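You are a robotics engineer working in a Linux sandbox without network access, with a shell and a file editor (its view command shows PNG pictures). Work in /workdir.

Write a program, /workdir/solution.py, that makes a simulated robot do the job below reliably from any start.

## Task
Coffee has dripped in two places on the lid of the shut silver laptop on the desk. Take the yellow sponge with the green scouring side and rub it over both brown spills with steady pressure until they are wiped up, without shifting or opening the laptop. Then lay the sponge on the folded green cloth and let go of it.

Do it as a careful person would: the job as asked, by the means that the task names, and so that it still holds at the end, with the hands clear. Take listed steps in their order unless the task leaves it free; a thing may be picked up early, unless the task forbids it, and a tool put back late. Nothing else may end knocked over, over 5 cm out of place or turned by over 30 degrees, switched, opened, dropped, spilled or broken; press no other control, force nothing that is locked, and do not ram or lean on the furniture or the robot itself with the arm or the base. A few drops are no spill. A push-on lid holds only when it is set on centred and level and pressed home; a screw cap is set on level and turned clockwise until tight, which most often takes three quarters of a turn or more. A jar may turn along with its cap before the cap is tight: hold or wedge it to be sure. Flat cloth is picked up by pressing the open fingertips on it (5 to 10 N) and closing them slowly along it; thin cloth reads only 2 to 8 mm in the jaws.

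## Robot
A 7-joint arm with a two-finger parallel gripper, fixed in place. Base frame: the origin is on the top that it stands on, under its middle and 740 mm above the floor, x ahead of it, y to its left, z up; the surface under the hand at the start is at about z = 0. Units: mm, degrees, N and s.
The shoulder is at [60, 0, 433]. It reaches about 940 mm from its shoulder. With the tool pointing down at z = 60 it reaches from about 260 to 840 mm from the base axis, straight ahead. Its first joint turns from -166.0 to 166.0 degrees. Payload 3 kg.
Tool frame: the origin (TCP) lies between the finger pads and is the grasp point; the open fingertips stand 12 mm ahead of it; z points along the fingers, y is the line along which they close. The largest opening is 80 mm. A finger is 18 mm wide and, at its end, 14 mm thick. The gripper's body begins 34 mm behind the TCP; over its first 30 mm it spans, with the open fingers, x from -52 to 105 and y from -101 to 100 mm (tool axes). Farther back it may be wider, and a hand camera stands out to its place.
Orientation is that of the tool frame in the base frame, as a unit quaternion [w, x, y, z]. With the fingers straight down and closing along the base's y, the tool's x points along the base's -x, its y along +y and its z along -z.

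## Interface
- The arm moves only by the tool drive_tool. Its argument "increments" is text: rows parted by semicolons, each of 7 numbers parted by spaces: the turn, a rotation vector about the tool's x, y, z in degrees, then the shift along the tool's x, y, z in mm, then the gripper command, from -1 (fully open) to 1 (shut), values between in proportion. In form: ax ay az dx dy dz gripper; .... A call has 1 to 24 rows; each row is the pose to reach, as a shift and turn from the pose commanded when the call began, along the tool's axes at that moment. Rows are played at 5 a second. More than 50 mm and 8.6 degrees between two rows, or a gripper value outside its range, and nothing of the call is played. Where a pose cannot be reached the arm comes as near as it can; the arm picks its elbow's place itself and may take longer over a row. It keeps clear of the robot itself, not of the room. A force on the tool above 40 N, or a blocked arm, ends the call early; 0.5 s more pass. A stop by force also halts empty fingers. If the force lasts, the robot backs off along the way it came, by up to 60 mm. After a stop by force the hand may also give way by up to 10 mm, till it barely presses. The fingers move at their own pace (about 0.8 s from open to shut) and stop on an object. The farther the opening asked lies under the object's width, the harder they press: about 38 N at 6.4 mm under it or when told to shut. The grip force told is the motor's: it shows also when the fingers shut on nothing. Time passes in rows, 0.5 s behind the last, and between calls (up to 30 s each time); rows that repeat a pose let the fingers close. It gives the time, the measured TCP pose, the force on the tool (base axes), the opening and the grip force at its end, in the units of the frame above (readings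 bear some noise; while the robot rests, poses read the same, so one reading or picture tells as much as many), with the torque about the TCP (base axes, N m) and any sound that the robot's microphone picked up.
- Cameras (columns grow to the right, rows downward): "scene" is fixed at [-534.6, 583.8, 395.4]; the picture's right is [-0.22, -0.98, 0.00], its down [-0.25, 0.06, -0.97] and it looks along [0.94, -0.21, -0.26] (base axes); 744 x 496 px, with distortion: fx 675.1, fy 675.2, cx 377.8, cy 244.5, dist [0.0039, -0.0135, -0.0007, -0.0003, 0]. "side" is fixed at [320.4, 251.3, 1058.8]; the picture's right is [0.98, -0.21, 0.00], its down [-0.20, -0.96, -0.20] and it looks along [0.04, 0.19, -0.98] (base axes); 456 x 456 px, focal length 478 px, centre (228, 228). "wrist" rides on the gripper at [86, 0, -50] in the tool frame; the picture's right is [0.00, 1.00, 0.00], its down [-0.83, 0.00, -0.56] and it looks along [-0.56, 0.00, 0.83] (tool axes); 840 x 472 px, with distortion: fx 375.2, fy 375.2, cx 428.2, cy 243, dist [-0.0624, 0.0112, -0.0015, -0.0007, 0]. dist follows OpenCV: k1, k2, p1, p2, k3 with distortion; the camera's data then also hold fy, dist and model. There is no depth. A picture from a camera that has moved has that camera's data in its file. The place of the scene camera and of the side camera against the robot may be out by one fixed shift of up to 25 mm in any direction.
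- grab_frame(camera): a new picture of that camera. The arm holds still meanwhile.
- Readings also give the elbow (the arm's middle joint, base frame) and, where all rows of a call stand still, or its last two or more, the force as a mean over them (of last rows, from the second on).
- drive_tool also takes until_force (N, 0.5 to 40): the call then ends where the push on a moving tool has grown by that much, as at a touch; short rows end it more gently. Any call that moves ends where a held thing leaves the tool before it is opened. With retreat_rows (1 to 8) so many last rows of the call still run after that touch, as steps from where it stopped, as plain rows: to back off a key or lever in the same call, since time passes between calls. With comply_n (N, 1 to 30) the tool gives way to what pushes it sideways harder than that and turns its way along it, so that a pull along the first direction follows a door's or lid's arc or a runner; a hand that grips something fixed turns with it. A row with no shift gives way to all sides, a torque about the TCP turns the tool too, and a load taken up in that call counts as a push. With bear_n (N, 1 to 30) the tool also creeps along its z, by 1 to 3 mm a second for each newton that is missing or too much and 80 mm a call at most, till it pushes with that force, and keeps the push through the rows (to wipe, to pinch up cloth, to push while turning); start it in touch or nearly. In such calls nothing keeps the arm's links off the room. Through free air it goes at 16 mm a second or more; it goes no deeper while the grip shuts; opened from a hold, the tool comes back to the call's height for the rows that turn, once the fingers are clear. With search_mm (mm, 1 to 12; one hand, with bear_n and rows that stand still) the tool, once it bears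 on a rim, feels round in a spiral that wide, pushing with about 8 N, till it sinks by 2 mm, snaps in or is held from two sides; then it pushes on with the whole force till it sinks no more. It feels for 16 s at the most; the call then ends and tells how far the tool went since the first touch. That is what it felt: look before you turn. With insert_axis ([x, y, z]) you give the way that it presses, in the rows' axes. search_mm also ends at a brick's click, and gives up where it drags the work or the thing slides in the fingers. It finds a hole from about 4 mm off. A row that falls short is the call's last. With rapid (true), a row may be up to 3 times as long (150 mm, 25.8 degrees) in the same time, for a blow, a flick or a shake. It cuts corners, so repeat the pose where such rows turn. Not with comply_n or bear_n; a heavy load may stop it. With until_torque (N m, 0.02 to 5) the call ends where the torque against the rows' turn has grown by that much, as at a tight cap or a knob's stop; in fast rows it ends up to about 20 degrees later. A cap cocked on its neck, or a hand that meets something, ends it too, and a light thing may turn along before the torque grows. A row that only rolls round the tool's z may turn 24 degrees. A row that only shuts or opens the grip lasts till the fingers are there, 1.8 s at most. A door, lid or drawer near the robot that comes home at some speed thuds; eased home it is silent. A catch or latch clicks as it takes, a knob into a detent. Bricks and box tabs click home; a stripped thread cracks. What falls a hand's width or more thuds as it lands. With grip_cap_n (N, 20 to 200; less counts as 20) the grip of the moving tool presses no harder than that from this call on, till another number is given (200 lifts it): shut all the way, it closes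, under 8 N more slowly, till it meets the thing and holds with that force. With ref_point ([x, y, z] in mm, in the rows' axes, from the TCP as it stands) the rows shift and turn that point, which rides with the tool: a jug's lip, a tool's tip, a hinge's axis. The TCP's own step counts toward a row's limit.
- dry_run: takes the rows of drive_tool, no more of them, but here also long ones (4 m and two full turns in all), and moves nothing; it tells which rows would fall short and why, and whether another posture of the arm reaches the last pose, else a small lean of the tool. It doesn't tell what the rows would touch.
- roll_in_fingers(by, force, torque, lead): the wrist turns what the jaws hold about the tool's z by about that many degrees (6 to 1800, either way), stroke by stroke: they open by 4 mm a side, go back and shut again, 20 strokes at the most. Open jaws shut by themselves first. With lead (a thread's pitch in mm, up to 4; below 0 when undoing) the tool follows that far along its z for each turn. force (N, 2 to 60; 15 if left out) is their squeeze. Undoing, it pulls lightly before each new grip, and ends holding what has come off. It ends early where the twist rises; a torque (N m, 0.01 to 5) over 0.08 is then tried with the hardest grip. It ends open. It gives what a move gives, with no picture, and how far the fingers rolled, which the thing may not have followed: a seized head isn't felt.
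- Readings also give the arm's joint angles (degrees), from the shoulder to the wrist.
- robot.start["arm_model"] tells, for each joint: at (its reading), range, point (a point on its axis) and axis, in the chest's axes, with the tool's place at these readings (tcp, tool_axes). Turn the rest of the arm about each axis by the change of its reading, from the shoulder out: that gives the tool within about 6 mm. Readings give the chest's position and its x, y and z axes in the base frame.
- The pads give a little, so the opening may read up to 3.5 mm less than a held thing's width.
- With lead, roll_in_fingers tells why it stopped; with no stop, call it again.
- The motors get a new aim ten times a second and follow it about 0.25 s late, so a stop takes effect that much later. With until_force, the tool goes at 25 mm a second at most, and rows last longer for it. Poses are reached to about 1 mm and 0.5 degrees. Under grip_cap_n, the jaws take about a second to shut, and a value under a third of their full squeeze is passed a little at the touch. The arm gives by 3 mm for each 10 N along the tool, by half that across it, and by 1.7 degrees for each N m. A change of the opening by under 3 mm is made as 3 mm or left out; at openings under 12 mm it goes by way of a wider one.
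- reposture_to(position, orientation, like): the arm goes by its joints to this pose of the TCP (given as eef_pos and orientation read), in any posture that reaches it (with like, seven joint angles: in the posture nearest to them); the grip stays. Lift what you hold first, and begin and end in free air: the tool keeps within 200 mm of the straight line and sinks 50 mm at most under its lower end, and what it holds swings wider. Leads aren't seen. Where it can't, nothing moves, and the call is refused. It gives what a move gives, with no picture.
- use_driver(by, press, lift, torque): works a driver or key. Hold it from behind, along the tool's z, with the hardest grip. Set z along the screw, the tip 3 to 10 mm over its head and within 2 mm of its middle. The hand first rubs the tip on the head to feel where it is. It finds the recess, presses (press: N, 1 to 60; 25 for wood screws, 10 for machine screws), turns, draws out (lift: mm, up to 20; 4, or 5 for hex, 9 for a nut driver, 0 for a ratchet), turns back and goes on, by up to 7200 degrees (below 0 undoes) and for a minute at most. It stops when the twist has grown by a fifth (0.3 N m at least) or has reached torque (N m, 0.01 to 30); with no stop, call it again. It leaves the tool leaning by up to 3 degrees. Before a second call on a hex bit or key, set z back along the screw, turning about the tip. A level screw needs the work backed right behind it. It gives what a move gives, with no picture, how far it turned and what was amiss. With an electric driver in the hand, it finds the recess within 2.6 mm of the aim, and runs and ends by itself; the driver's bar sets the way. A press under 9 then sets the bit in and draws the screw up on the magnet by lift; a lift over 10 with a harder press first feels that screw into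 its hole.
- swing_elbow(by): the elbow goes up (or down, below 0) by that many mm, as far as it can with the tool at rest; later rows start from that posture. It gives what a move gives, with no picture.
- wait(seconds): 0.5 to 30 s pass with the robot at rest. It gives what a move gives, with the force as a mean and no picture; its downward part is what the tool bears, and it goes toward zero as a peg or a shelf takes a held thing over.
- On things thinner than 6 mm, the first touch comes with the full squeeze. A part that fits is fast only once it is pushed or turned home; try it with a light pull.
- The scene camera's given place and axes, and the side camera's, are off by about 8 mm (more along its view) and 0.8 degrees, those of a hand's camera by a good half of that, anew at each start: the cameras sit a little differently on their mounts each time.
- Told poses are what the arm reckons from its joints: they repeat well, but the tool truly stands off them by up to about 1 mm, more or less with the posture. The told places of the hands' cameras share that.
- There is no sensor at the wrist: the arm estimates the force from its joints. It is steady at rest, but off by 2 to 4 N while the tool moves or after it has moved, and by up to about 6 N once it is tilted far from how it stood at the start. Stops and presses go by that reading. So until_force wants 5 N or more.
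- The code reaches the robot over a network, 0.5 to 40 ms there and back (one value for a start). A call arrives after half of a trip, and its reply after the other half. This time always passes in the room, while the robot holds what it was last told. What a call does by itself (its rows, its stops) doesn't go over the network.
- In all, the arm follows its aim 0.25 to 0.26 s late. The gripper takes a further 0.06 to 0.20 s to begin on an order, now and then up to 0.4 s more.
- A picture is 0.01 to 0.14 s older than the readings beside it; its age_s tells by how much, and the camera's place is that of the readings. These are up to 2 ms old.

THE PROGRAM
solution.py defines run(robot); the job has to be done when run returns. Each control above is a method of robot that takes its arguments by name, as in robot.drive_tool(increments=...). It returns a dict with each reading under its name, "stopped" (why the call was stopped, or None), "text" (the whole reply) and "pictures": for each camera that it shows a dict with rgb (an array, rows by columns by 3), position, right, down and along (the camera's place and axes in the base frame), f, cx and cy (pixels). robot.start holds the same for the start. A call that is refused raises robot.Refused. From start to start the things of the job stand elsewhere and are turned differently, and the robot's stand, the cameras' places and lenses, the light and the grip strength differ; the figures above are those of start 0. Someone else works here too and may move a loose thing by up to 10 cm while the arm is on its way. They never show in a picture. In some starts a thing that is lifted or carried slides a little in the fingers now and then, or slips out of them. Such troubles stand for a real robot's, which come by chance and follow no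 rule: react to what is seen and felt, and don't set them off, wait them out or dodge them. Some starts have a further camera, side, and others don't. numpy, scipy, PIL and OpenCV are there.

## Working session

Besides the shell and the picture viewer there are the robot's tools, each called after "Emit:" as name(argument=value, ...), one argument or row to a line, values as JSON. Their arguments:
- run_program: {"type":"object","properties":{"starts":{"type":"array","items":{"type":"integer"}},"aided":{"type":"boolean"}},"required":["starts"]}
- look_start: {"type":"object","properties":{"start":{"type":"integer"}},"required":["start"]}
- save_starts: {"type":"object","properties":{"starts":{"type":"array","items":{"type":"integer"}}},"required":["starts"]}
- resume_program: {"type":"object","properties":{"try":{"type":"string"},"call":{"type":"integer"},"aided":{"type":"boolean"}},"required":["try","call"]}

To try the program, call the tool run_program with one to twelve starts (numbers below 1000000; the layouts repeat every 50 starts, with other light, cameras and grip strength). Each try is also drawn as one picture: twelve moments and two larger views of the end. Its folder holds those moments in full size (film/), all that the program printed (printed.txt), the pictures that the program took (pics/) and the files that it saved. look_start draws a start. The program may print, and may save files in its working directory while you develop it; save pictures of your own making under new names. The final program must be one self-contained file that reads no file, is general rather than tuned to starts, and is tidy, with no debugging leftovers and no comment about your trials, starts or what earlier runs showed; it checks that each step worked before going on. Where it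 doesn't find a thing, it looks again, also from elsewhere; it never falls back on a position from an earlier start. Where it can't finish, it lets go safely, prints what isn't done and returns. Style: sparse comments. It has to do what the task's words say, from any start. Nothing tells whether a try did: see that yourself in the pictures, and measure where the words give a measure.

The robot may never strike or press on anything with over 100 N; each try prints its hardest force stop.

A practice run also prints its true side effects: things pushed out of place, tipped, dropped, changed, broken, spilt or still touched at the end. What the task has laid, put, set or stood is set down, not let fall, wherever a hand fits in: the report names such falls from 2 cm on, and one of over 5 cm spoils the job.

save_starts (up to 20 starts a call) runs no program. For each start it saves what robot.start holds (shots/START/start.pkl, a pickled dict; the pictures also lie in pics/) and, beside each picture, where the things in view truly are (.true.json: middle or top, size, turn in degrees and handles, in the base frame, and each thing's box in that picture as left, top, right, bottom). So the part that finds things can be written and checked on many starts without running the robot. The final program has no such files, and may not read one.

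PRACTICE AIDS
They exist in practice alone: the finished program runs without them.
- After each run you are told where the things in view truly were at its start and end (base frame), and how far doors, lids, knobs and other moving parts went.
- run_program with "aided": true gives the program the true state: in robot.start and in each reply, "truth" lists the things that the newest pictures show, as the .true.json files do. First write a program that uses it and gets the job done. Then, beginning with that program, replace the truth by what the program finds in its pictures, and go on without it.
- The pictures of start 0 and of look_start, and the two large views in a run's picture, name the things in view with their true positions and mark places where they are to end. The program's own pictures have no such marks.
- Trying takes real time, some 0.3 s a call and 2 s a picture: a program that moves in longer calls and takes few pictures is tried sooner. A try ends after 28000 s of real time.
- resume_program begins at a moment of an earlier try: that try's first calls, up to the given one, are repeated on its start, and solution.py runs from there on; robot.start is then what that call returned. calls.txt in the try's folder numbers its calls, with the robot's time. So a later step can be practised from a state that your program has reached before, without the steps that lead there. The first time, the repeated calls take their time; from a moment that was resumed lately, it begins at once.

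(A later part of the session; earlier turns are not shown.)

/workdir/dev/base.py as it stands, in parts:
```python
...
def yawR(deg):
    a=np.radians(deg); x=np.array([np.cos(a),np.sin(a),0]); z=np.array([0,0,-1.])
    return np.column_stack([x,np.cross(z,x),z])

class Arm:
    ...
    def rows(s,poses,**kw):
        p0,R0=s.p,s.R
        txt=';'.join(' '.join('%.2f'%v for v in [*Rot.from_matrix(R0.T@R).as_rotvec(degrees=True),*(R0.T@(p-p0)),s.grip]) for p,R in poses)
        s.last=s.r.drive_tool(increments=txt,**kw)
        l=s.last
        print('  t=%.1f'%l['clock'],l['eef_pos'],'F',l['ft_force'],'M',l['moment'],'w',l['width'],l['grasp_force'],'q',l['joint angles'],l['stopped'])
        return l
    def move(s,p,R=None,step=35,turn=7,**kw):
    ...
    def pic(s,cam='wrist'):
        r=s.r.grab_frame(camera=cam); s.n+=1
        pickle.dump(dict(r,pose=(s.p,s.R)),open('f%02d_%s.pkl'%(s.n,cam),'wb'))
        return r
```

Emit:
run_program(
  starts=[0],
  aided=true,
)

```text
start 0: the program ran to its end; ended at 26 s after 31 calls; force stops 0; side effects: sponge is still touched; picture: runs/003_start0/film.png
truly, at the start (base frame, mm): sponge middle [259.0, 411.0, 16.0]; folded cleaning cloth middle [561.0, 692.0, 10.0], turned -172.0 degrees; laptop lid middle [347.0, 233.0, 24.0], turned to -0.0 degrees (shut 0.0, open 125.0); laptop middle [348.0, 232.0, 8.0], turned -135.0 degrees; computer mouse middle [162.0, 67.0, 17.0], turned -53.0 degrees
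truly, at the end (base frame, mm): sponge middle [383.0, 308.0, 104.0]; folded cleaning cloth middle [561.0, 692.0, 10.0], turned -172.0 degrees; laptop lid middle [347.0, 233.0, 24.0], turned to -0.0 degrees (shut 0.0, open 125.0); laptop middle [348.0, 232.0, 8.0], turned -135.0 degrees; computer mouse middle [162.0, 67.0, 17.0], turned -53.0 degrees; magazine middle [720.0, 433.0, 97.0], turned -133.0 degrees; document envelope middle [718.0, 448.0, 155.0], turned -136.0 degrees; diary middle [721.0, 445.0, 88.0], turned -135.0 degrees; time book middle [725.0, 439.0, 135.0], turned -133.0 degrees; document envelope middle [717.0, 442.0, 35.0], turned -135.0 degrees; stuffed envelope middle [724.0, 447.0, 103.0], turned -136.0 degrees; agenda middle [720.0, 435.0, 207.0], turned -134.0 degrees; report middle [725.0, 438.0, 197.0], turned -133.0 degrees; report middle [732.0, 441.0, 77.0], turned -136.0 degrees; report middle [726.0, 443.0, 41.0], turned -133.0 degrees; stuffed envelope middle [727.0, 454.0, 161.0], turned -132.0 degrees
truly, parts that move: laptop lid turns from 0 (shut) to 125 (open) degrees: -0 at the start, -0 to -0 on the way, -0 at the end
.0] M [0.11, -0.17, -0.07] w 58.6 2.4 q [62.3, 41.7, 0.2, 136.1, -9.4, 2.2, -75.6] None
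  t=13.8 [258.2, 410.8, 26.4] F [-0.8, -0.8, 2.3] M [0.12, -0.14, -0.04] w 49.8 4.5 q [62.3, 41.7, 0.2, 136.1, -9.4, 2.2, -75.6] stopped in row 2: the held thing left the tool; the commanded pose is now the measured one
  t=14.6 [258.2, 411.0, 27.2] F [-0.6, -0.7, 2.1] M [0.11, -0.14, -0.06] w 45.4 5.4 q [62.3, 41.6, 0.2, 136.1, -9.4, 2.3, -75.7] stopped in row 2: the held thing left the tool; the commanded pose is now the measured one
  t=15.8 [259.4, 410.7, 79.4] F [-2.0, -0.2, 1.9] M [0.15, -0.16, 0.01] w 45.1 5.5 q [60.3, 32.2, 2.0, 140.4, -9.8, 7.5, -75.8] None
{'name': 'sponge', 'centre': [260.0, 410.0, 67.0], 'corners': [[314.0, 412.0, 54.0], [240.0, 460.0, 55.0], [207.0, 407.0, 54.0], [280.0, 360.0, 54.0]], 'top_z': 85.0}
  t=17.5 [383.2, 309.4, 79.5] F [-0.7, -1.7, 1.6] M [0.3, -0.13, -0.09] w 45.1 5.2 q [36.8, 31.7, 3.9, 141.8, -14.8, 7.0, -92.4] None
  t=18.4 [383.4, 309.7, 59.7] F [-1.4, -1.6, 1.4] M [0.19, -0.2, 0.0] w 45.1 5.5 q [39.0, 35.3, 1.8, 140.3, -15.9, 4.4, -91.4] None
  t=19.5 [383.5, 309.7, 56.5] F [0.2, -0.4, 2.0] M [0.09, 0.01, 0.06] w 45.1 5.7 q [38.3, 35.9, 2.3, 139.9, -15.6, 4.5, -91.4] None
  t=20.4 [382.7, 310.3, 54.3] F [-0.4, -0.4, 2.7] M [0.1, -0.07, 0.04] w 45.1 6.2 q [39.4, 36.3, 1.5, 139.9, -15.8, 3.8, -90.9] None
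  t=21.3 [384.0, 309.9, 52.5] F [-0.8, 0.5, 3.2] M [-0.07, -0.06, 0.08] w 45.4 5.8 q [38.2, 36.7, 2.3, 139.4, -16.0, 4.2, -91.8] None
  t=22.2 [383.2, 310.0, 50.8] F [-0.7, 0.2, 4.4] M [-0.07, -0.1, 0.2] w 45.4 6.1 q [39.4, 37.0, 1.3, 139.5, -15.9, 3.3, -90.9] None
  t=23.1 [383.4, 310.5, 48.8] F [-0.8, -0.1, 6.2] M [-0.05, -0.11, 0.15] w 45.4 6.3 q [39.5, 37.4, 1.2, 139.3, -15.9, 3.2, -90.8] None
  t=24.0 [383.9, 309.6, 46.8] F [-0.8, 0.4, 8.9] M [0.05, -0.16, 0.11] w 45.6 7.0 q [38.5, 37.8, 1.9, 139.1, -16.0, 3.1, -91.3] None
  t=24.9 [383.8, 310.1, 45.0] F [-0.9, -0.6, 14.2] M [0.11, -0.15, -0.02] w 45.6 7.3 q [39.3, 38.1, 1.3, 138.8, -16.3, 3.4, -91.1] None
{'name': 'sponge', 'centre': [384.0, 309.0, 42.0], 'corners': [[438.0, 310.0, 30.0], [363.0, 359.0, 30.0], [331.0, 308.0, 30.0], [405.0, 260.0, 30.0]], 'top_z': 60.0}
  t=26.3 [381.9, 308.7, 115.8] F [-0.8, 0.1, 1.4] M [0.03, -0.1, 0.07] w 45.1 5.5 q [36.0, 25.0, 5.4, 144.4, -12.4, 11.2, -94.1] None
{'name': 'sponge', 'centre': [382.0, 308.0, 104.0], 'corners': [[436.0, 309.0, 116.0], [363.0, 358.0, 92.0], [329.0, 306.0, 92.0], [402.0, 258.0, 90.0]], 'top_z': 121.0}
```

```bash
cd /workdir; ls runs/003_start0 runs/003_start0/*/; cat runs/003_start0/printed.txt | head -60; cat runs/003_start0/calls.txt | cut -c1-150 | head -40
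```

```text
runs/003_start0:
calls.txt
f01_wrist.pkl
f02_wrist.pkl
f03_wrist.pkl
f04_wrist.pkl
f05_wrist.pkl
f06_scene.pkl
f07_wrist.pkl
f08_scene.pkl
f09_wrist.pkl
f10_wrist.pkl
f11_scene.pkl
f12_wrist.pkl
film
film.png
pics
printed.txt
solution.py

runs/003_start0/film/:
00_0s.png
01_6s.png
02_6s.png
03_11s.png
04_15s.png
05_15s.png
06_16s.png
07_16s.png
08_21s.png
09_25s.png
10_25s.png
11_26s.png

runs/003_start0/pics/:
000_scene.json
000_scene.png
000_side.json
000_side.png
000_wrist.json
000_wrist.png
002_wrist.json
002_wrist.png
005_wrist.json
005_wrist.png
007_wrist.json
007_wrist.png
009_wrist.json
009_wrist.png
015_wrist.json
015_wrist.png
016_scene.json
016_scene.png
018_wrist.json
018_wrist.png
019_scene.json
019_scene.png
021_wrist.json
021_wrist.png
031_wrist.json
031_wrist.png
032_scene.json
032_scene.png
034_wrist.json
034_wrist.png
327.38075692880716 244.1644345097793
  t=2.2 [408.6, 351.9, 299.7] F [-0.5, -0.4, 0.7] M [0.1, -0.04, 0.08] w 80.0 0.1 q [56.4, 2.4, -11.1, 137.2, 0.5, 40.5, -0.2] None
dict_keys(['stopped', 'text', 'taken', 'truth', 'pictures']) taken
  t=5.9 [258.4, 411.2, 150.5] F [0.0, -0.6, 1.8] M [0.04, 0.0, 0.13] w 80.0 0.1 q [58.5, 19.6, 4.8, 144.4, -5.4, 16.2, -79.2] None
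  t=7.3 [259.7, 411.3, 69.9] F [-1.6, -0.2, 1.3] M [0.14, -0.33, 0.1] w 80.0 0.1 q [60.5, 33.9, 1.9, 139.6, -8.5, 6.6, -76.7] None
  t=9.8 [258.0, 410.8, 26.2] F [-0.9, -0.4, 0.7] M [0.12, -0.18, -0.06] w 80.0 0.1 q [62.4, 41.8, 0.2, 136.1, -9.4, 2.2, -75.6] None
clock: 9.8
eef_pos: [258.0, 410.8, 26.2]
orientation: [0.001, 0.96, -0.28, 0.002]
ft_force: [-0.9, -0.4, 0.7]
moment: [0.12, -0.18, -0.06]
width: 80.0
grasp_force: 0.1
joint angles: [62.4, 41.8, 0.2, 136.1, -9.4, 2.2, -75.6]
elbow: [185.9, 241.0, 614.0]
joints allow a turn about the tool's z of: [250.0, -180.0]
chest position: [0.1, -0.2, 433.2]
chest axes: [[1.0, 0.0, 0.0], [0.0, 1.0, 0.0], [0.0, 0.0, 1.0]] []
  t=11.1 [258.0, 410.7, 26.1] F [-1.0, -0.3, 0.7] M [0.11, -0.2, -0.05] w 64.0 0.7 q [62.4, 41.8, 0.2, 136.1, -9.4, 2.2, -75.6] None
  t=12.9 [258.1, 410.7, 26.5] F [-0.9, -0.3, 1.0] M [0.11, -0.17, -0.07] w 58.6 2.4 q [62.3, 41.7, 0.2, 136.1, -9.4, 2.2, -75.6] None
  t=13.8 [258.2, 410.8, 26.4] F [-0.8, -0.8, 2.3] M [0.12, -0.14, -0.04] w 49.8 4.5 q [62.3, 41.7, 0.2, 136.1, -9.4, 2.2, -75.6] stopped in row 2: the held thing left the tool; the commanded pose is now the measured one
  t=14.6 [258.2, 411.0, 27.2] F [-0.6, -0.7, 2.1] M [0.11, -0.14, -0.06] w 45.4 5.4 q [62.3, 41.6, 0.2, 136.1, -9.4, 2.3, -75.7] stopped in row 2: the held thing left the tool; the commanded pose is now the measured one
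  t=15.8 [259.4, 410.7, 79.4] F [-2.0, -0.2, 1.9] M [0.15, -0.16, 0.01] w 45.1 5.5 q [60.3, 32.2, 2.0, 140.4, -9.8, 7.5, -75.8] None
{'name': 'sponge', 'centre': [260.0, 410.0, 67.0], 'corners': [[314.0, 412.0, 54.0], [240.0, 460.0, 55.0], [207.0, 407.0, 54.0], [280.0, 360.0, 54.0]], 'top_z': 85.0}
  t=17.5 [383.2, 309.4, 79.5] F [-0.7, -1.7, 1.6] M [0.3, -0.13, -0.09] w 45.1 5.2 q [36.8, 31.7, 3.9, 141.8, -14.8, 7.0, -92.4] None
  t=18.4 [383.4, 309.7, 59.7] F [-1.4, -1.6, 1.4] M [0.19, -0.2, 0.0] w 45.1 5.5 q [39.0, 35.3, 1.8, 140.3, -15.9, 4.4, -91.4] None
  t=19.5 [383.5, 309.7, 56.5] F [0.2, -0.4, 2.0] M [0.09, 0.01, 0.06] w 45.1 5.7 q [38.3, 35.9, 2.3, 139.9, -15.6, 4.5, -91.4] None
  t=20.4 [382.7, 310.3, 54.3] F [-0.4, -0.4, 2.7] M [0.1, -0.07, 0.04] w 45.1 6.2 q [39.4, 36.3, 1.5, 139.9, -15.8, 3.8, -90.9] None
  t=21.3 [384.0, 309.9, 52.5] F [-0.8, 0.5, 3.2] M [-0.07, -0.06, 0.08] w 45.4 5.8 q [38.2, 36.7, 2.3, 139.4, -16.0, 4.2, -91.8] None
  t=22.2 [383.2, 310.0, 50.8] F [-0.7, 0.2, 4.4] M [-0.07, -0.1, 0.2] w 45.4 6.1 q [39.4, 37.0, 1.3, 139.5, -15.9, 3.3, -90.9] None
  t=23.1 [383.4, 310.5, 48.8] F [-0.8, -0.1, 6.2] M [-0.05, -0.11, 0.15] w 45.4 6.3 q [39.5, 37.4, 1.2, 139.3, -15.9, 3.2, -90.8] None
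  t=24.0 [383.9, 309.6, 46.8] F [-0.8, 0.4, 8.9] M [0.05, -0.16, 0.11] w 45.6 7.0 q [38.5, 37.8, 1.9, 139.1, -16.0, 3.1, -91.3] None
  t=24.9 [383.8, 310.1, 45.0] F [-0.9, -0.6, 14.2] M [0.11, -0.15, -0.02] w 45.6 7.3 q [39.3, 38.1, 1.3, 138.8, -16.3, 3.4, -91.1] None
{'name': 'sponge', 'centre': [384.0, 309.0, 42.0], 'corners': [[438.0, 310.0, 30.0], [363.0, 359.0, 30.0], [331.0, 308.0, 30.0], [405.0, 260.0, 30.0]], 'top_z': 60.0}
  t=26.3 [381.9, 308.7, 115.8] F [-0.8, 0.1, 1.4] M [0.03, -0.1, 0.07] w 45.1 5.5 q [36.0, 25.0, 5.4, 144.4, -12.4, 11.2, -94.1] None
{'name': 'sponge', 'centre': [382.0, 308.0, 104.0], 'corners': [[436.0, 309.0, 116.0], [363.0, 358.0, 92.0], [329.0, 306.0, 92.0], [402.0, 258.0, 90.0]], 'top_z': 121.0}
1 2.2 s drive_tool
2 2.2 s grab_frame
3 5.9 s drive_tool
4 5.9 s grab_frame
5 7.3 s drive_tool
6 7.3 s grab_frame
7 9.8 s drive_tool
8 9.8 s grab_frame
9 11.1 s drive_tool
10 12.9 s drive_tool
11 13.8 s drive_tool
12 14.6 s drive_tool
13 14.6 s grab_frame
14 14.6 s grab_frame
15 15.8 s drive_tool
16 15.8 s grab_frame
17 15.8 s grab_frame
18 17.5 s drive_tool
19 17.5 s grab_frame
20 18.4 s drive_tool
21 19.5 s drive_tool
22 20.4 s drive_tool
23 21.3 s drive_tool
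24 22.2 s drive_tool
25 23.1 s drive_tool
26 24.0 s drive_tool
27 24.9 s drive_tool
28 24.9 s grab_frame
29 25.0 s grab_frame
30 26.3 s drive_tool
31 26.3 s grab_frame
```

View /workdir/runs/003_start0/film.png

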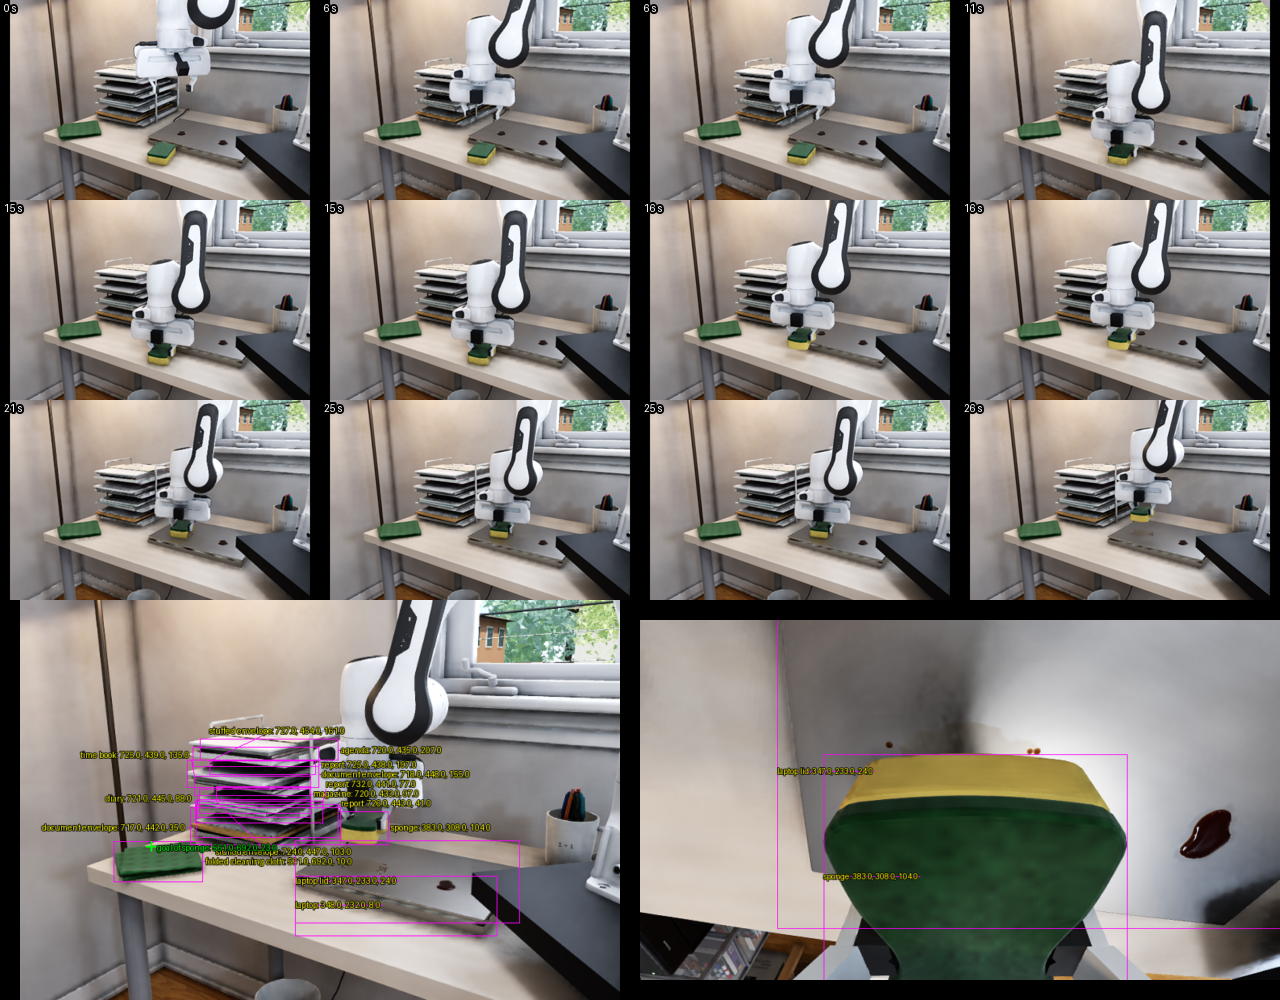

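```bash
cd /workdir; cat > dev/tile.py <<'E'
import sys,cv2,numpy as np,os
cols=int(sys.argv[1]); sc=float(sys.argv[2]); ims=[]
for f in sys.argv[3:]:
    im=cv2.imread(f); im=cv2.resize(im,None,fx=sc,fy=sc,interpolation=cv2.INTER_AREA if sc<1 else cv2.INTER_CUBIC)
    cv2.putText(im,'/'.join([f.split('/')[-3] if f.count('/')>1 else '',os.path.basename(f)[:-4]]),(5,16),0,0.5,(0,0,255),1); ims.append(im)
h=max(i.shape[0] for i in ims);w=max(i.shape[1] for i in ims)
M=np.zeros(((len(ims)+cols-1)//cols*h,cols*w,3),np.uint8)
for k,im in enumerate(ims): M[k//cols*h:k//cols*h+im.shape[0],k%cols*w:k%cols*w+im.shape[1]]=im
cv2.imwrite('/workdir/dev/m.png',M)
E
P=runs/003_start0/pics; python3 dev/tile.py 2 1 $P/002_wrist.png $P/005_wrist.png $P/007_wrist.png $P/009_wrist.png $P/021_wrist.png $P/034_wrist.png
```

```text
(no output)
```

View /workdir/dev/m.png

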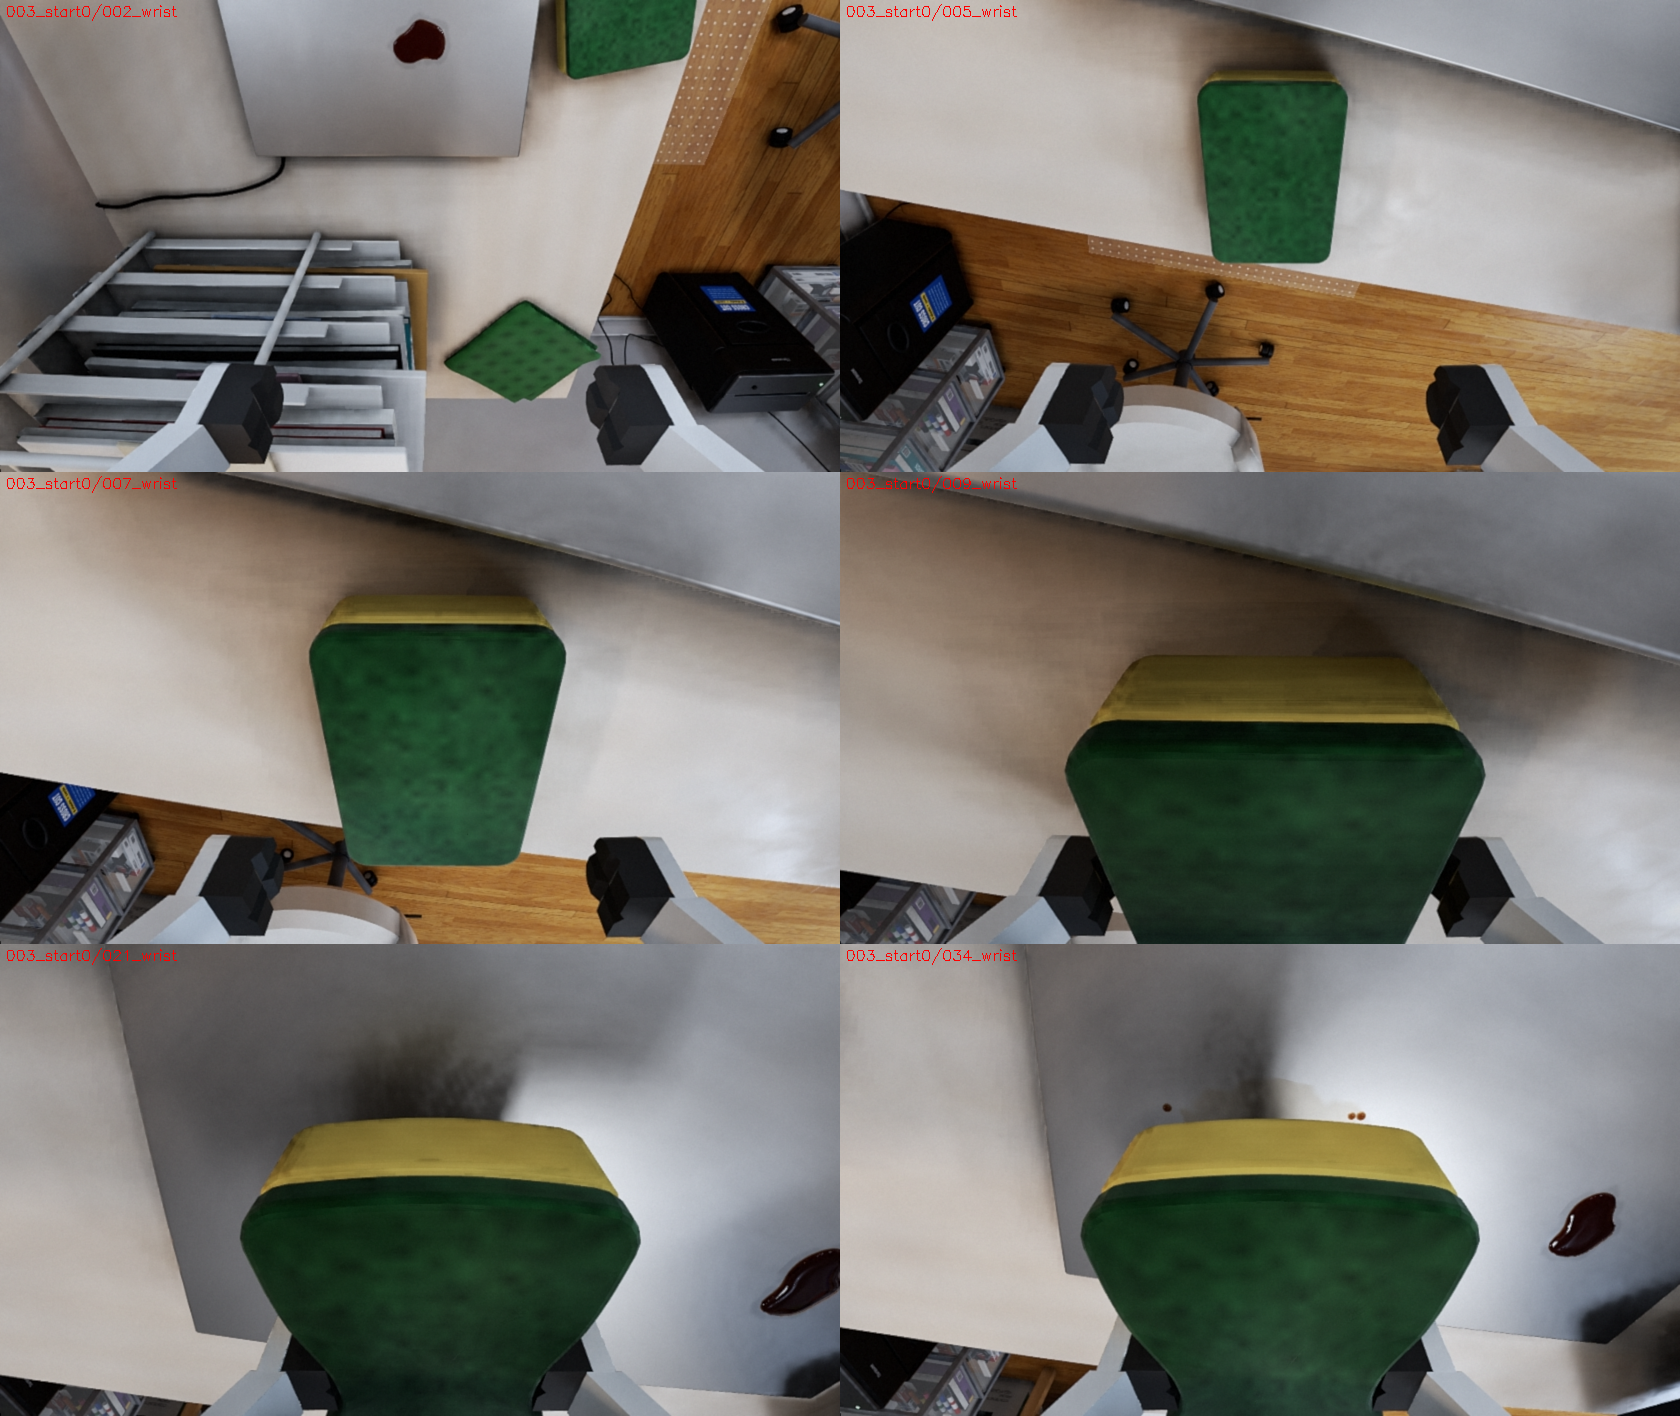

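```bash
cd /workdir; cat dev/base.py > solution.py; cat >> solution.py <<'E'
def sp(r):
    for t in r['truth']:
        if t['name']=='sponge': print('   sponge',t['centre'],t['corners'],t['top_z'])
def run(robot):
    A=Arm(robot)
    A.last=robot.wait(seconds=0.5); A.grip=1-46/40
    R=A.R; x=R[:,0]; y=R[:,1]
    lap=np.array([348,232,0.])
    u=np.array([.7071,.7071,0]); v=np.array([-.7071,.7071,0])
    s1=lap+80*u+30*v
    def look(s):
        A.move(s-70*x+[0,0,130],R); r=A.pic(); sp(r)
    look(s1)
    for s,F,d in ((s1,6,x),(lap-80*u+30*v,6,x)):
        A.move(s+[0,0,75],R)
        A.move(s+[0,0,52],R)
        l=A.rows([(A.p,R)]*5,bear_n=F); print(l['text'])
        p=A.p
        P=[(p+d*o,R) for o in (10,20,30,20,10,0,-10,-20,-30,-20,-10,0,0)]
        l=A.rows(P,bear_n=F); print(l['text']); sp(A.pic())
        A.move(s+[0,0,80],R)
        look(s)
    A.pic('side')
E
```

```text
(no output)
```

Emit:
resume_program(
  try="runs/003_start0",
  call=30,
  aided=true,
)

```text
start 0: the program ran to its end; ended at 47 s after 20 calls; force stops 0; side effects: sponge is still touched; picture: runs/004_start0/film.png
truly, at the start (base frame, mm): sponge middle [259.0, 411.0, 16.0]; folded cleaning cloth middle [561.0, 692.0, 10.0], turned -172.0 degrees; laptop lid middle [347.0, 233.0, 24.0], turned to -0.0 degrees (shut 0.0, open 125.0); laptop middle [348.0, 232.0, 8.0], turned -135.0 degrees; computer mouse middle [162.0, 67.0, 17.0], turned -53.0 degrees
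truly, at the end (base frame, mm): sponge middle [212.0, 234.0, 118.0]; folded cleaning cloth middle [561.0, 692.0, 10.0], turned -172.0 degrees; laptop lid middle [347.0, 233.0, 24.0], turned to -0.0 degrees (shut 0.0, open 125.0); laptop middle [348.0, 232.0, 8.0], turned -135.0 degrees; computer mouse middle [162.0, 67.0, 17.0], turned -53.0 degrees; pencil middle [363.0, -84.0, 82.0], turned -90.0 degrees; ballpoint pen middle [346.0, -93.0, 78.0], turned -30.0 degrees; ballpoint pen middle [381.0, -91.0, 78.0], turned -150.0 degrees; ballpoint pen middle [347.0, -114.0, 78.0], turned 30.0 degrees; pen mug middle [352.0, -114.0, 52.0], turned -45.0 degrees; ballpoint pen middle [382.0, -111.0, 78.0], turned 150.0 degrees; pencil middle [365.0, -121.0, 82.0], turned 90.0 degrees
truly, parts that move: laptop lid turns from 0 (shut) to 125 (open) degrees: -0 at the start, -0 to -0 on the way, -0 at the end
-0.0001, 0.0, 1.0]]
   sponge [383.0, 311.0, 43.0] [[436.0, 313.0, 56.0], [362.0, 361.0, 31.0], [329.0, 309.0, 31.0], [403.0, 262.0, 56.0]] 60.0
  t=36.4 [383.3, 308.5, 78.8] F [-1.6, -1.4, 0.8] M [0.14, -0.12, -0.02] w 45.1 5.3 q [36.1, 31.8, 4.1, 141.6, -17.5, 7.2, -90.2] None
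  t=37.8 [324.6, 348.5, 129.5] F [-0.2, -1.3, 1.4] M [0.27, -0.11, -0.01] w 45.1 5.7 q [41.1, 21.9, 8.7, 146.6, -15.0, 12.5, -83.4] None
   sponge [325.0, 348.0, 118.0] [[379.0, 349.0, 129.0], [305.0, 398.0, 106.0], [271.0, 345.0, 106.0], [344.0, 298.0, 104.0]] 135.0
  t=39.5 [270.6, 196.8, 75.8] F [-0.6, -0.8, 2.2] M [0.13, 0.0, -0.09] w 45.1 5.3 q [50.3, 28.2, -12.5, 166.3, -23.6, -14.9, -85.1] None
  t=40.4 [270.1, 196.0, 52.4] F [-2.4, -1.8, 4.9] M [0.17, -0.19, 0.05] w 45.4 6.4 q [51.3, 34.5, -12.5, 163.9, -22.5, -18.8, -84.9] None
  t=41.9 [269.9, 196.0, 51.9] F [-2.2, -1.6, 5.1] M [0.14, -0.22, 0.05] w 45.4 6.5 q [51.4, 34.7, -12.6, 163.8, -22.4, -18.9, -84.9] None
clock: 41.9
eef_pos: [269.9, 196.0, 51.9]
orientation: [0.002, 0.959, -0.282, -0.001]
ft_force: [-2.2, -1.6, 5.1]
mean force: [-2.19, -1.59, 5.02]
moment: [0.14, -0.22, 0.05]
width: 45.4
grasp_force: 6.5
joint angles: [51.4, 34.7, -12.6, 163.8, -22.4, -18.9, -84.9]
elbow: [227.1, 181.0, 647.1]
joints allow a turn about the tool's z of: [290.0, -170.0]
chest position: [0.1, -0.2, 433.2]
chest axes: [[1.0, 0.0, 0.0], [0.0, 1.0, 0.0], [0.0, 0.0, 1.0]]
  t=45.0 [269.6, 196.4, 50.2] F [-2.0, 0.3, 4.5] M [0.18, 0.05, 0.03] w 45.4 5.5 q [51.9, 35.0, -12.7, 163.5, -22.4, -18.7, -84.4] None
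clock: 45.0
eef_pos: [269.6, 196.4, 50.2]
orientation: [0.005, 0.959, -0.283, -0.001]
ft_force: [-2.0, 0.3, 4.5]
moment: [0.18, 0.05, 0.03]
width: 45.4
grasp_force: 5.5
joint angles: [51.9, 35.0, -12.7, 163.5, -22.4, -18.7, -84.4]
elbow: [226.9, 183.0, 645.9]
joints allow a turn about the tool's z of: [290.0, -170.0]
chest position: [0.1, -0.2, 433.2]
chest axes: [[1.0, 0.0, 0.0], [0.0, 1.0, 0.0], [0.0, 0.0, 1.0]]
   sponge [269.0, 196.0, 43.0] [[323.0, 198.0, 56.0], [249.0, 246.0, 31.0], [216.0, 195.0, 31.0], [289.0, 147.0, 56.0]] 60.0
  t=46.0 [269.7, 196.2, 78.3] F [0.4, -0.2, 1.2] M [0.01, -0.06, -0.09] w 45.1 5.1 q [50.6, 27.5, -12.9, 166.7, -24.1, -14.8, -84.6] None
  t=47.3 [211.4, 234.8, 130.2] F [-0.8, -1.7, 0.9] M [0.26, -0.08, -0.14] w 45.1 5.7 q [59.4, 11.3, -7.8, 173.0, -19.5, -4.0, -76.2] None
   sponge [212.0, 234.0, 118.0] [[266.0, 235.0, 130.0], [192.0, 284.0, 106.0], [159.0, 231.0, 106.0], [232.0, 184.0, 105.0]] 136.0
```

```bash
cd /workdir; ls runs/004_start0/pics; grep -E "^  t=|sponge" runs/004_start0/printed.txt | head -8; P=runs/004_start0/pics; python3 dev/tile.py 2 1 $(ls $P/*.png | tail -6)
```

```text
039_wrist.json
039_wrist.png
045_wrist.json
045_wrist.png
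048_wrist.json
048_wrist.png
054_wrist.json
054_wrist.png
058_wrist.json
058_wrist.png
059_side.json
059_side.png
  t=28.6 [324.6, 347.1, 129.7] F [-2.0, -1.7, 0.9] M [0.35, -0.14, -0.02] w 45.1 5.8 q [43.6, 21.7, 6.7, 146.9, -12.3, 12.1, -85.4] None
   sponge [325.0, 347.0, 118.0] [[379.0, 347.0, 129.0], [305.0, 397.0, 106.0], [272.0, 344.0, 106.0], [344.0, 297.0, 104.0]] 135.0
  t=30.0 [382.9, 310.0, 75.2] F [-0.6, -1.5, 0.1] M [0.17, -0.04, -0.04] w 45.1 5.2 q [37.6, 32.5, 3.2, 141.3, -15.7, 6.7, -91.3] None
  t=30.9 [383.6, 310.0, 52.8] F [0.0, -1.8, 2.2] M [0.19, -0.03, 0.13] w 45.4 5.4 q [38.7, 36.6, 1.9, 139.4, -16.4, 4.4, -90.6] None
  t=32.4 [383.9, 310.5, 50.8] F [-1.2, -2.1, 4.7] M [0.24, -0.1, -0.06] w 45.4 6.4 q [38.0, 37.1, 2.4, 139.2, -16.4, 4.0, -91.0] None
  t=35.5 [383.3, 310.7, 49.2] F [-4.1, 0.8, 5.6] M [0.06, -0.24, -0.06] w 45.4 5.8 q [38.1, 37.3, 2.3, 138.8, -17.6, 4.5, -89.9] None
   sponge [383.0, 311.0, 43.0] [[436.0, 313.0, 56.0], [362.0, 361.0, 31.0], [329.0, 309.0, 31.0], [403.0, 262.0, 56.0]] 60.0
  t=36.4 [383.3, 308.5, 78.8] F [-1.6, -1.4, 0.8] M [0.14, -0.12, -0.02] w 45.1 5.3 q [36.1, 31.8, 4.1, 141.6, -17.5, 7.2, -90.2] None
```

View /workdir/dev/m.png

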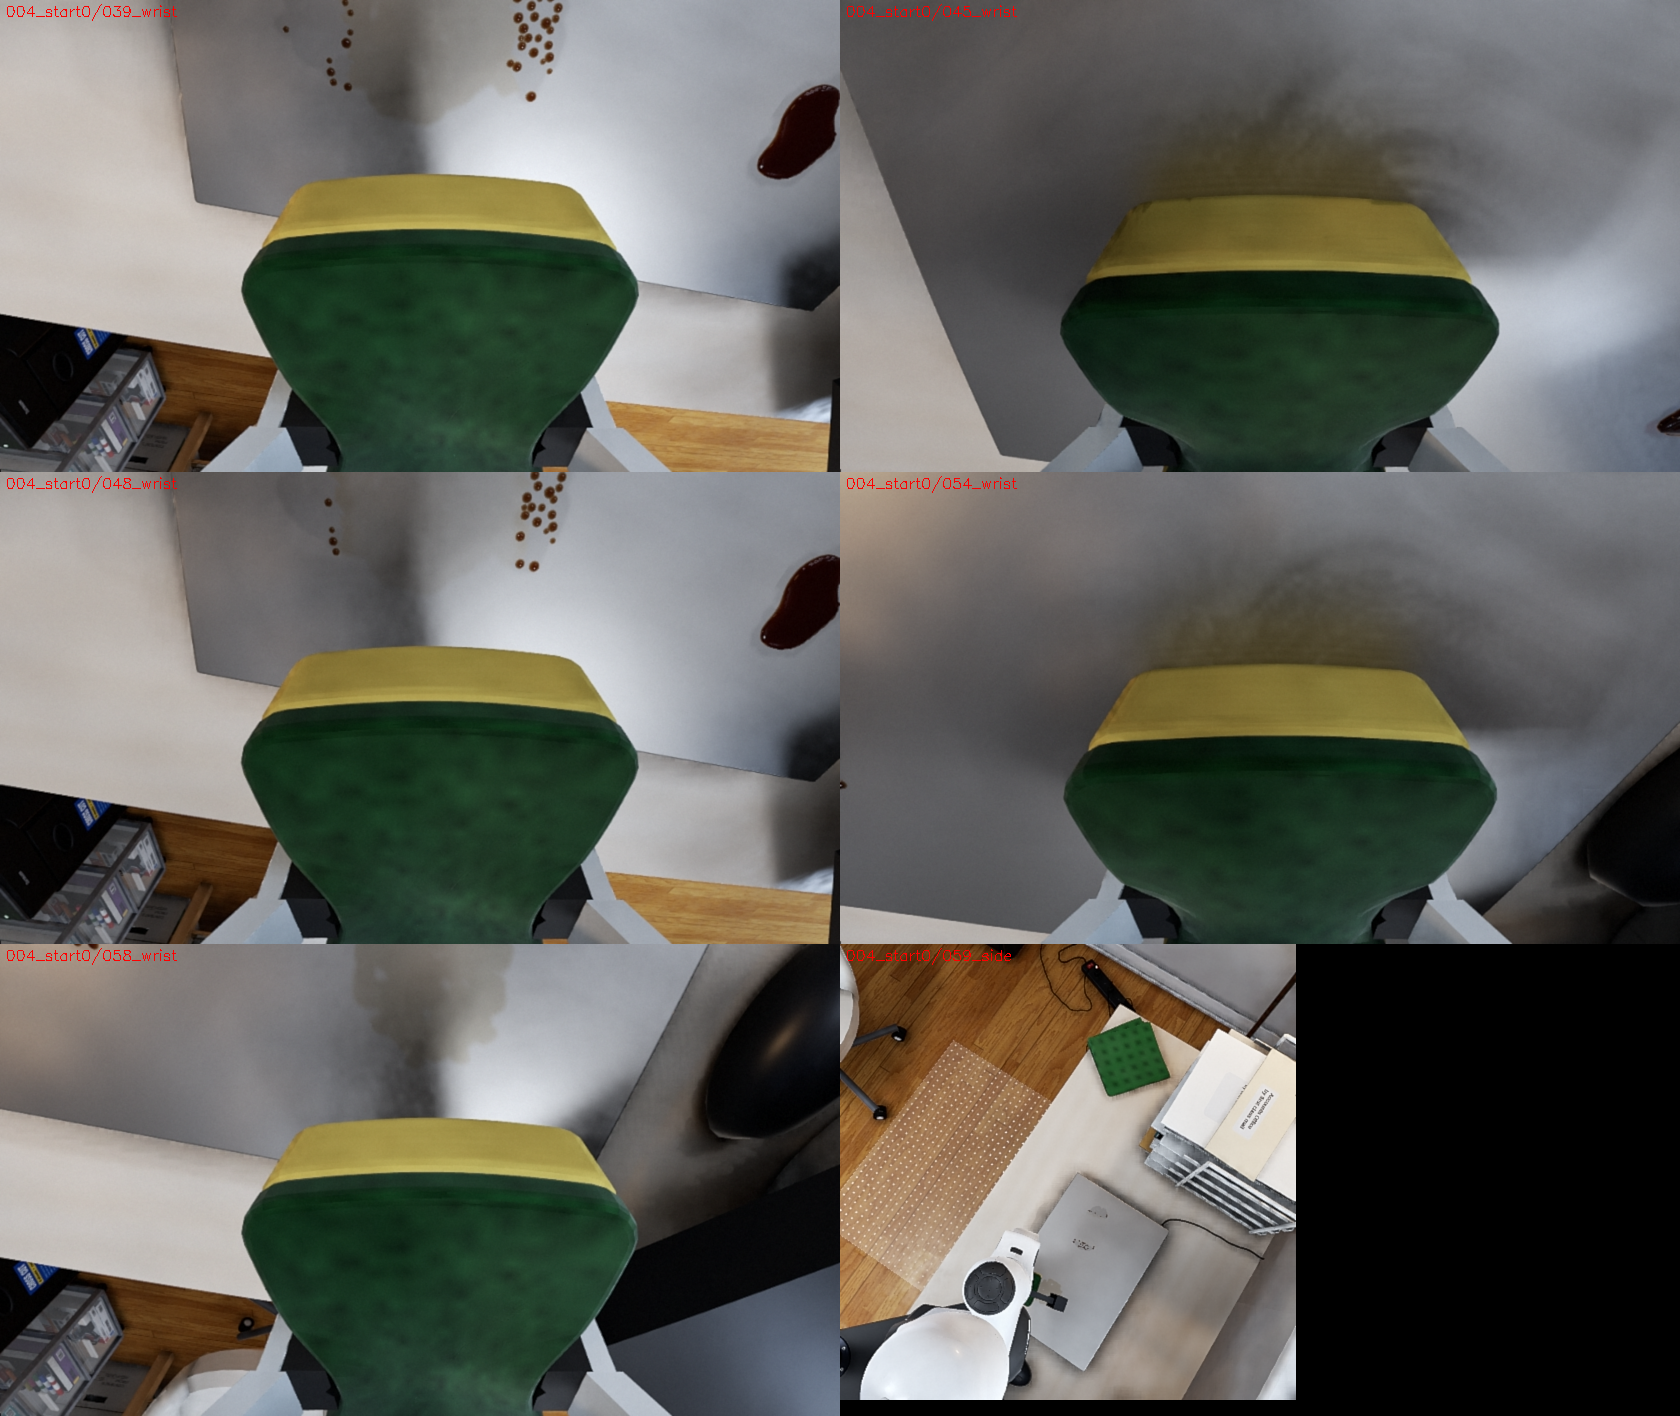

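```bash
cd /workdir; cat > dev/cam.py <<'E'
import numpy as np, cv2, json, pickle, glob
class Cam:
    def __init__(s,p):
        s.rgb=p.get('rgb'); s.o=np.array(p['position'],float)
        s.R=np.array([p['right'],p['down'],p['along']],float)
        s.K=np.array([[p['f'],0,p['cx']],[0,p.get('fy',p['f']),p['cy']],[0,0,1.]])
        s.d=np.array(p.get('dist',np.zeros(5)),float)
    def rays(s,px):
        n=cv2.undistortPoints(np.array(px,float).reshape(-1,1,2),s.K,s.d).reshape(-1,2)
        return np.c_[n,np.ones(len(n))]@s.R
    def hit(s,px,z):
        r=s.rays(px); return s.o+r*((z-s.o[2])/r[:,2])[:,None]
    def proj(s,P):
        c=(np.array(P,float).reshape(-1,3)-s.o)@s.R.T
        return cv2.projectPoints(c,np.zeros(3),np.zeros(3),s.K,s.d)[0].reshape(-1,2)
    def ortho(s,z,o,ex,ey,w,h,res=1.):
        X,Y=np.meshgrid(np.arange(w)*res,np.arange(h)*res)
        P=np.array([o[0],o[1],z])+X[...,None]*np.r_[ex,0]+Y[...,None]*np.r_[ey,0]
        c=(P-s.o)@s.R.T; zc=np.maximum(c[...,2],1e-3); x=c[...,0]/zc;y=c[...,1]/zc;r2=x*x+y*y
        k1,k2,p1,p2,k3=s.d; g=1+k1*r2+k2*r2*r2
        u=s.K[0,0]*(x*g+2*p1*x*y+p2*(r2+2*x*x))+s.K[0,2]; v=s.K[1,1]*(y*g+p1*(r2+2*y*y)+2*p2*x*y)+s.K[1,2]
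        u[(r2>2.5)|(c[...,2]<1)]=-10
        return cv2.remap(s.rgb,u.astype('f4'),v.astype('f4'),cv2.INTER_LINEAR)
def load(f):
    p=json.load(open(f[:-4]+'.json')); p['rgb']=cv2.imread(f)[:,:,::-1].copy(); return Cam(p)
def start(i): return pickle.load(open(f'/workdir/shots/{i}/start.pkl','rb'))
def truth(i):
    T={}
    for f in glob.glob(f'/workdir/shots/{i}/pics/*.true.json'):
        for t in json.load(open(f))['things']: T[t['name']]=t
    return T
E
cd dev; python3 - <<'E'
from cam import *
ims=[]
for i,c in ((1,'side'),(12,'side'),(4,'side'),(16,'side'),(0,'wrist'),(4,'wrist'),(6,'wrist'),(19,'wrist')):
    C=Cam(start(i)['pictures'][c])
    im=C.ortho(100,(-350,400),(1,0),(0,-1),467,467,1.5)[:,:,::-1].copy()
    for g in range(-300,400,100):
        cv2.line(im,(int((g+350)/1.5),0),(int((g+350)/1.5),700),(0,255,0) if g else (0,0,255),1); cv2.line(im,(0,int((400-g)/1.5)),(700,int((400-g)/1.5)),(0,255,0) if g else (0,0,255),1)
    ims.append(im)
cv2.imwrite('m.png',np.vstack([np.hstack(ims[:4]),np.hstack(ims[4:])]))
E
```

```text
(no output)
```

View /workdir/dev/m.png

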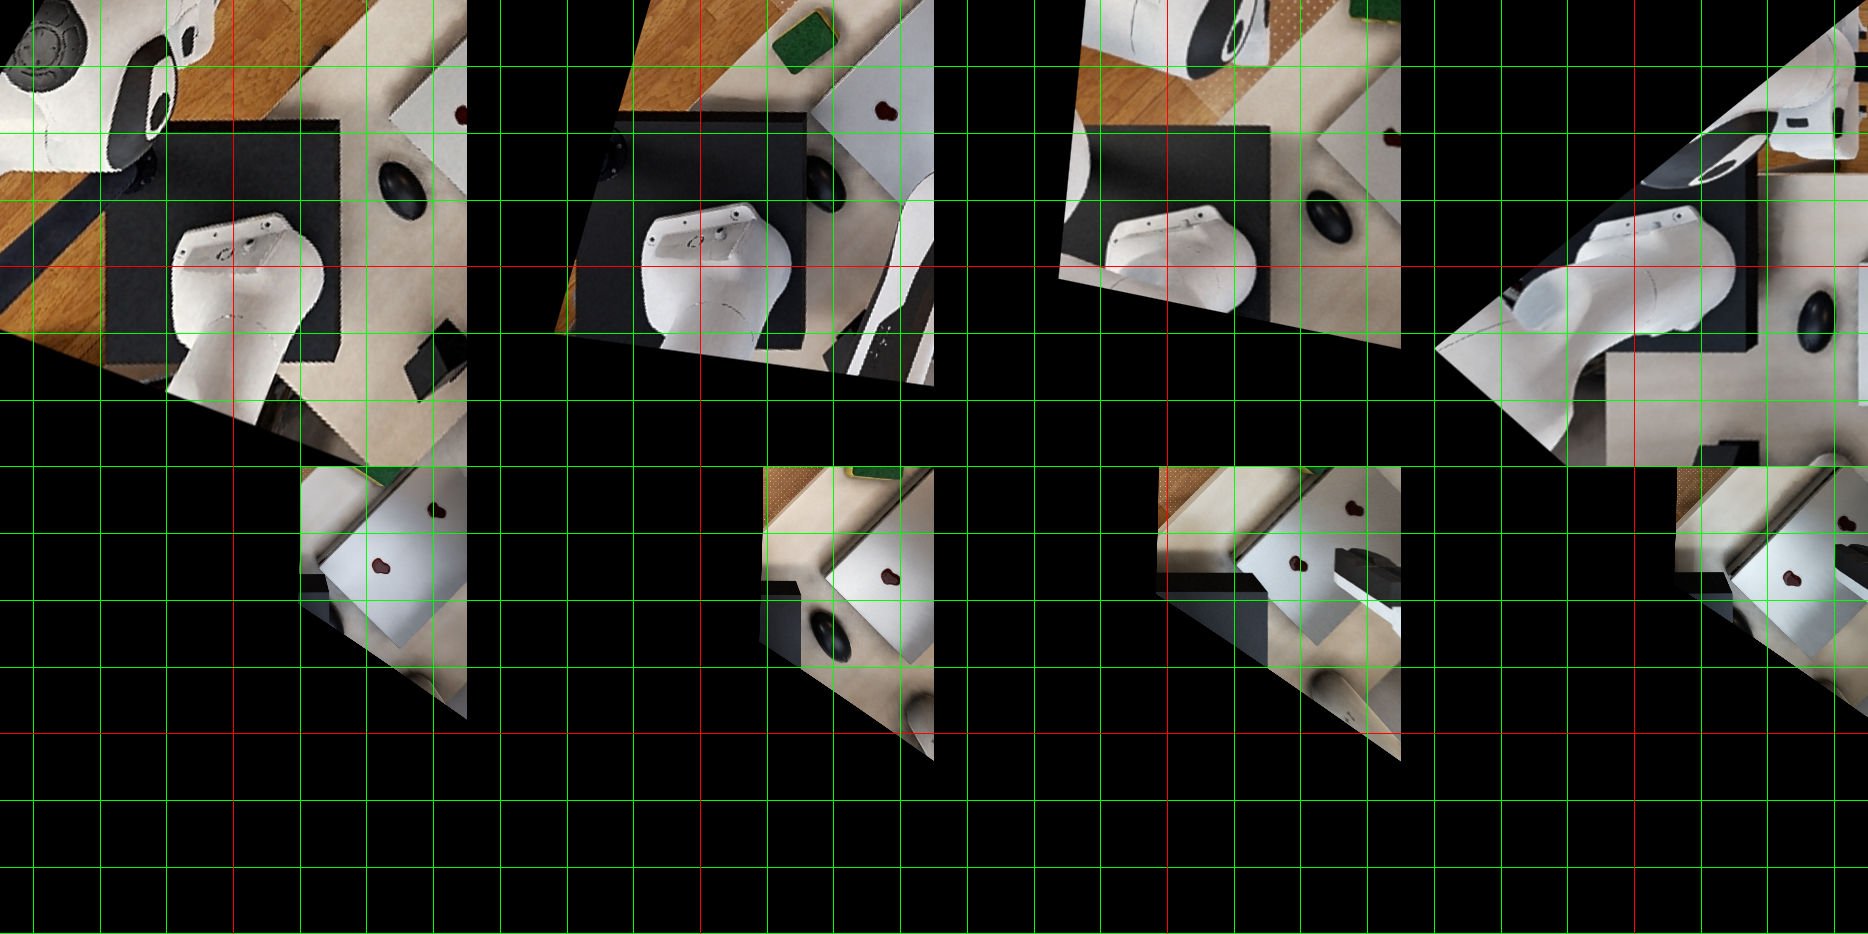

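```bash
cd /workdir; tail -3 runs/004_start0/calls.txt; cat dev/base.py > solution.py; cat >> solution.py <<'E'
def sp(r):
    for t in r['truth']:
        if t['name']=='sponge': print('   sponge',t['centre'],t['corners'],t['top_z'])
def run(robot):
    A=Arm(robot)
    A.last=robot.wait(seconds=0.5); A.grip=1-46/40
    R=yawR(0); x=R[:,0]; y=R[:,1]
    lap=np.array([348,232,0.])
    u=np.array([.7071,.7071,0]); v=np.array([-.7071,.7071,0])
    s1=lap+80*u+30*v; s2=lap-80*u+30*v
    def look(s):
        A.move(s-25*x+[0,0,230],R); r=A.pic(); sp(r)
    look(s2); look(s1)
    for s,F in ((s1,7),(s2,7),(s1,7),(s2,7)):
        A.move(s+[0,0,75],R)
        A.move(s+[0,0,52],R)
        l=A.rows([(A.p,R)]*4,bear_n=F)
        p=A.p
        P=[(p+x*a+y*b,R) for a,b in ((12,10),(25,25),(0,25),(-25,25),(-25,8),(0,8),(25,8),(25,-8),(0,-8),(-25,-8),(-25,-25),(0,-25),(25,-25),(12,-10),(0,0),(0,0))]
        l=A.rows(P,bear_n=F)
        A.move(s+[0,0,80],R)
        look(s)
E
```

```text
48 47.3 s drive_tool
49 47.3 s grab_frame
50 47.3 s grab_frame
```

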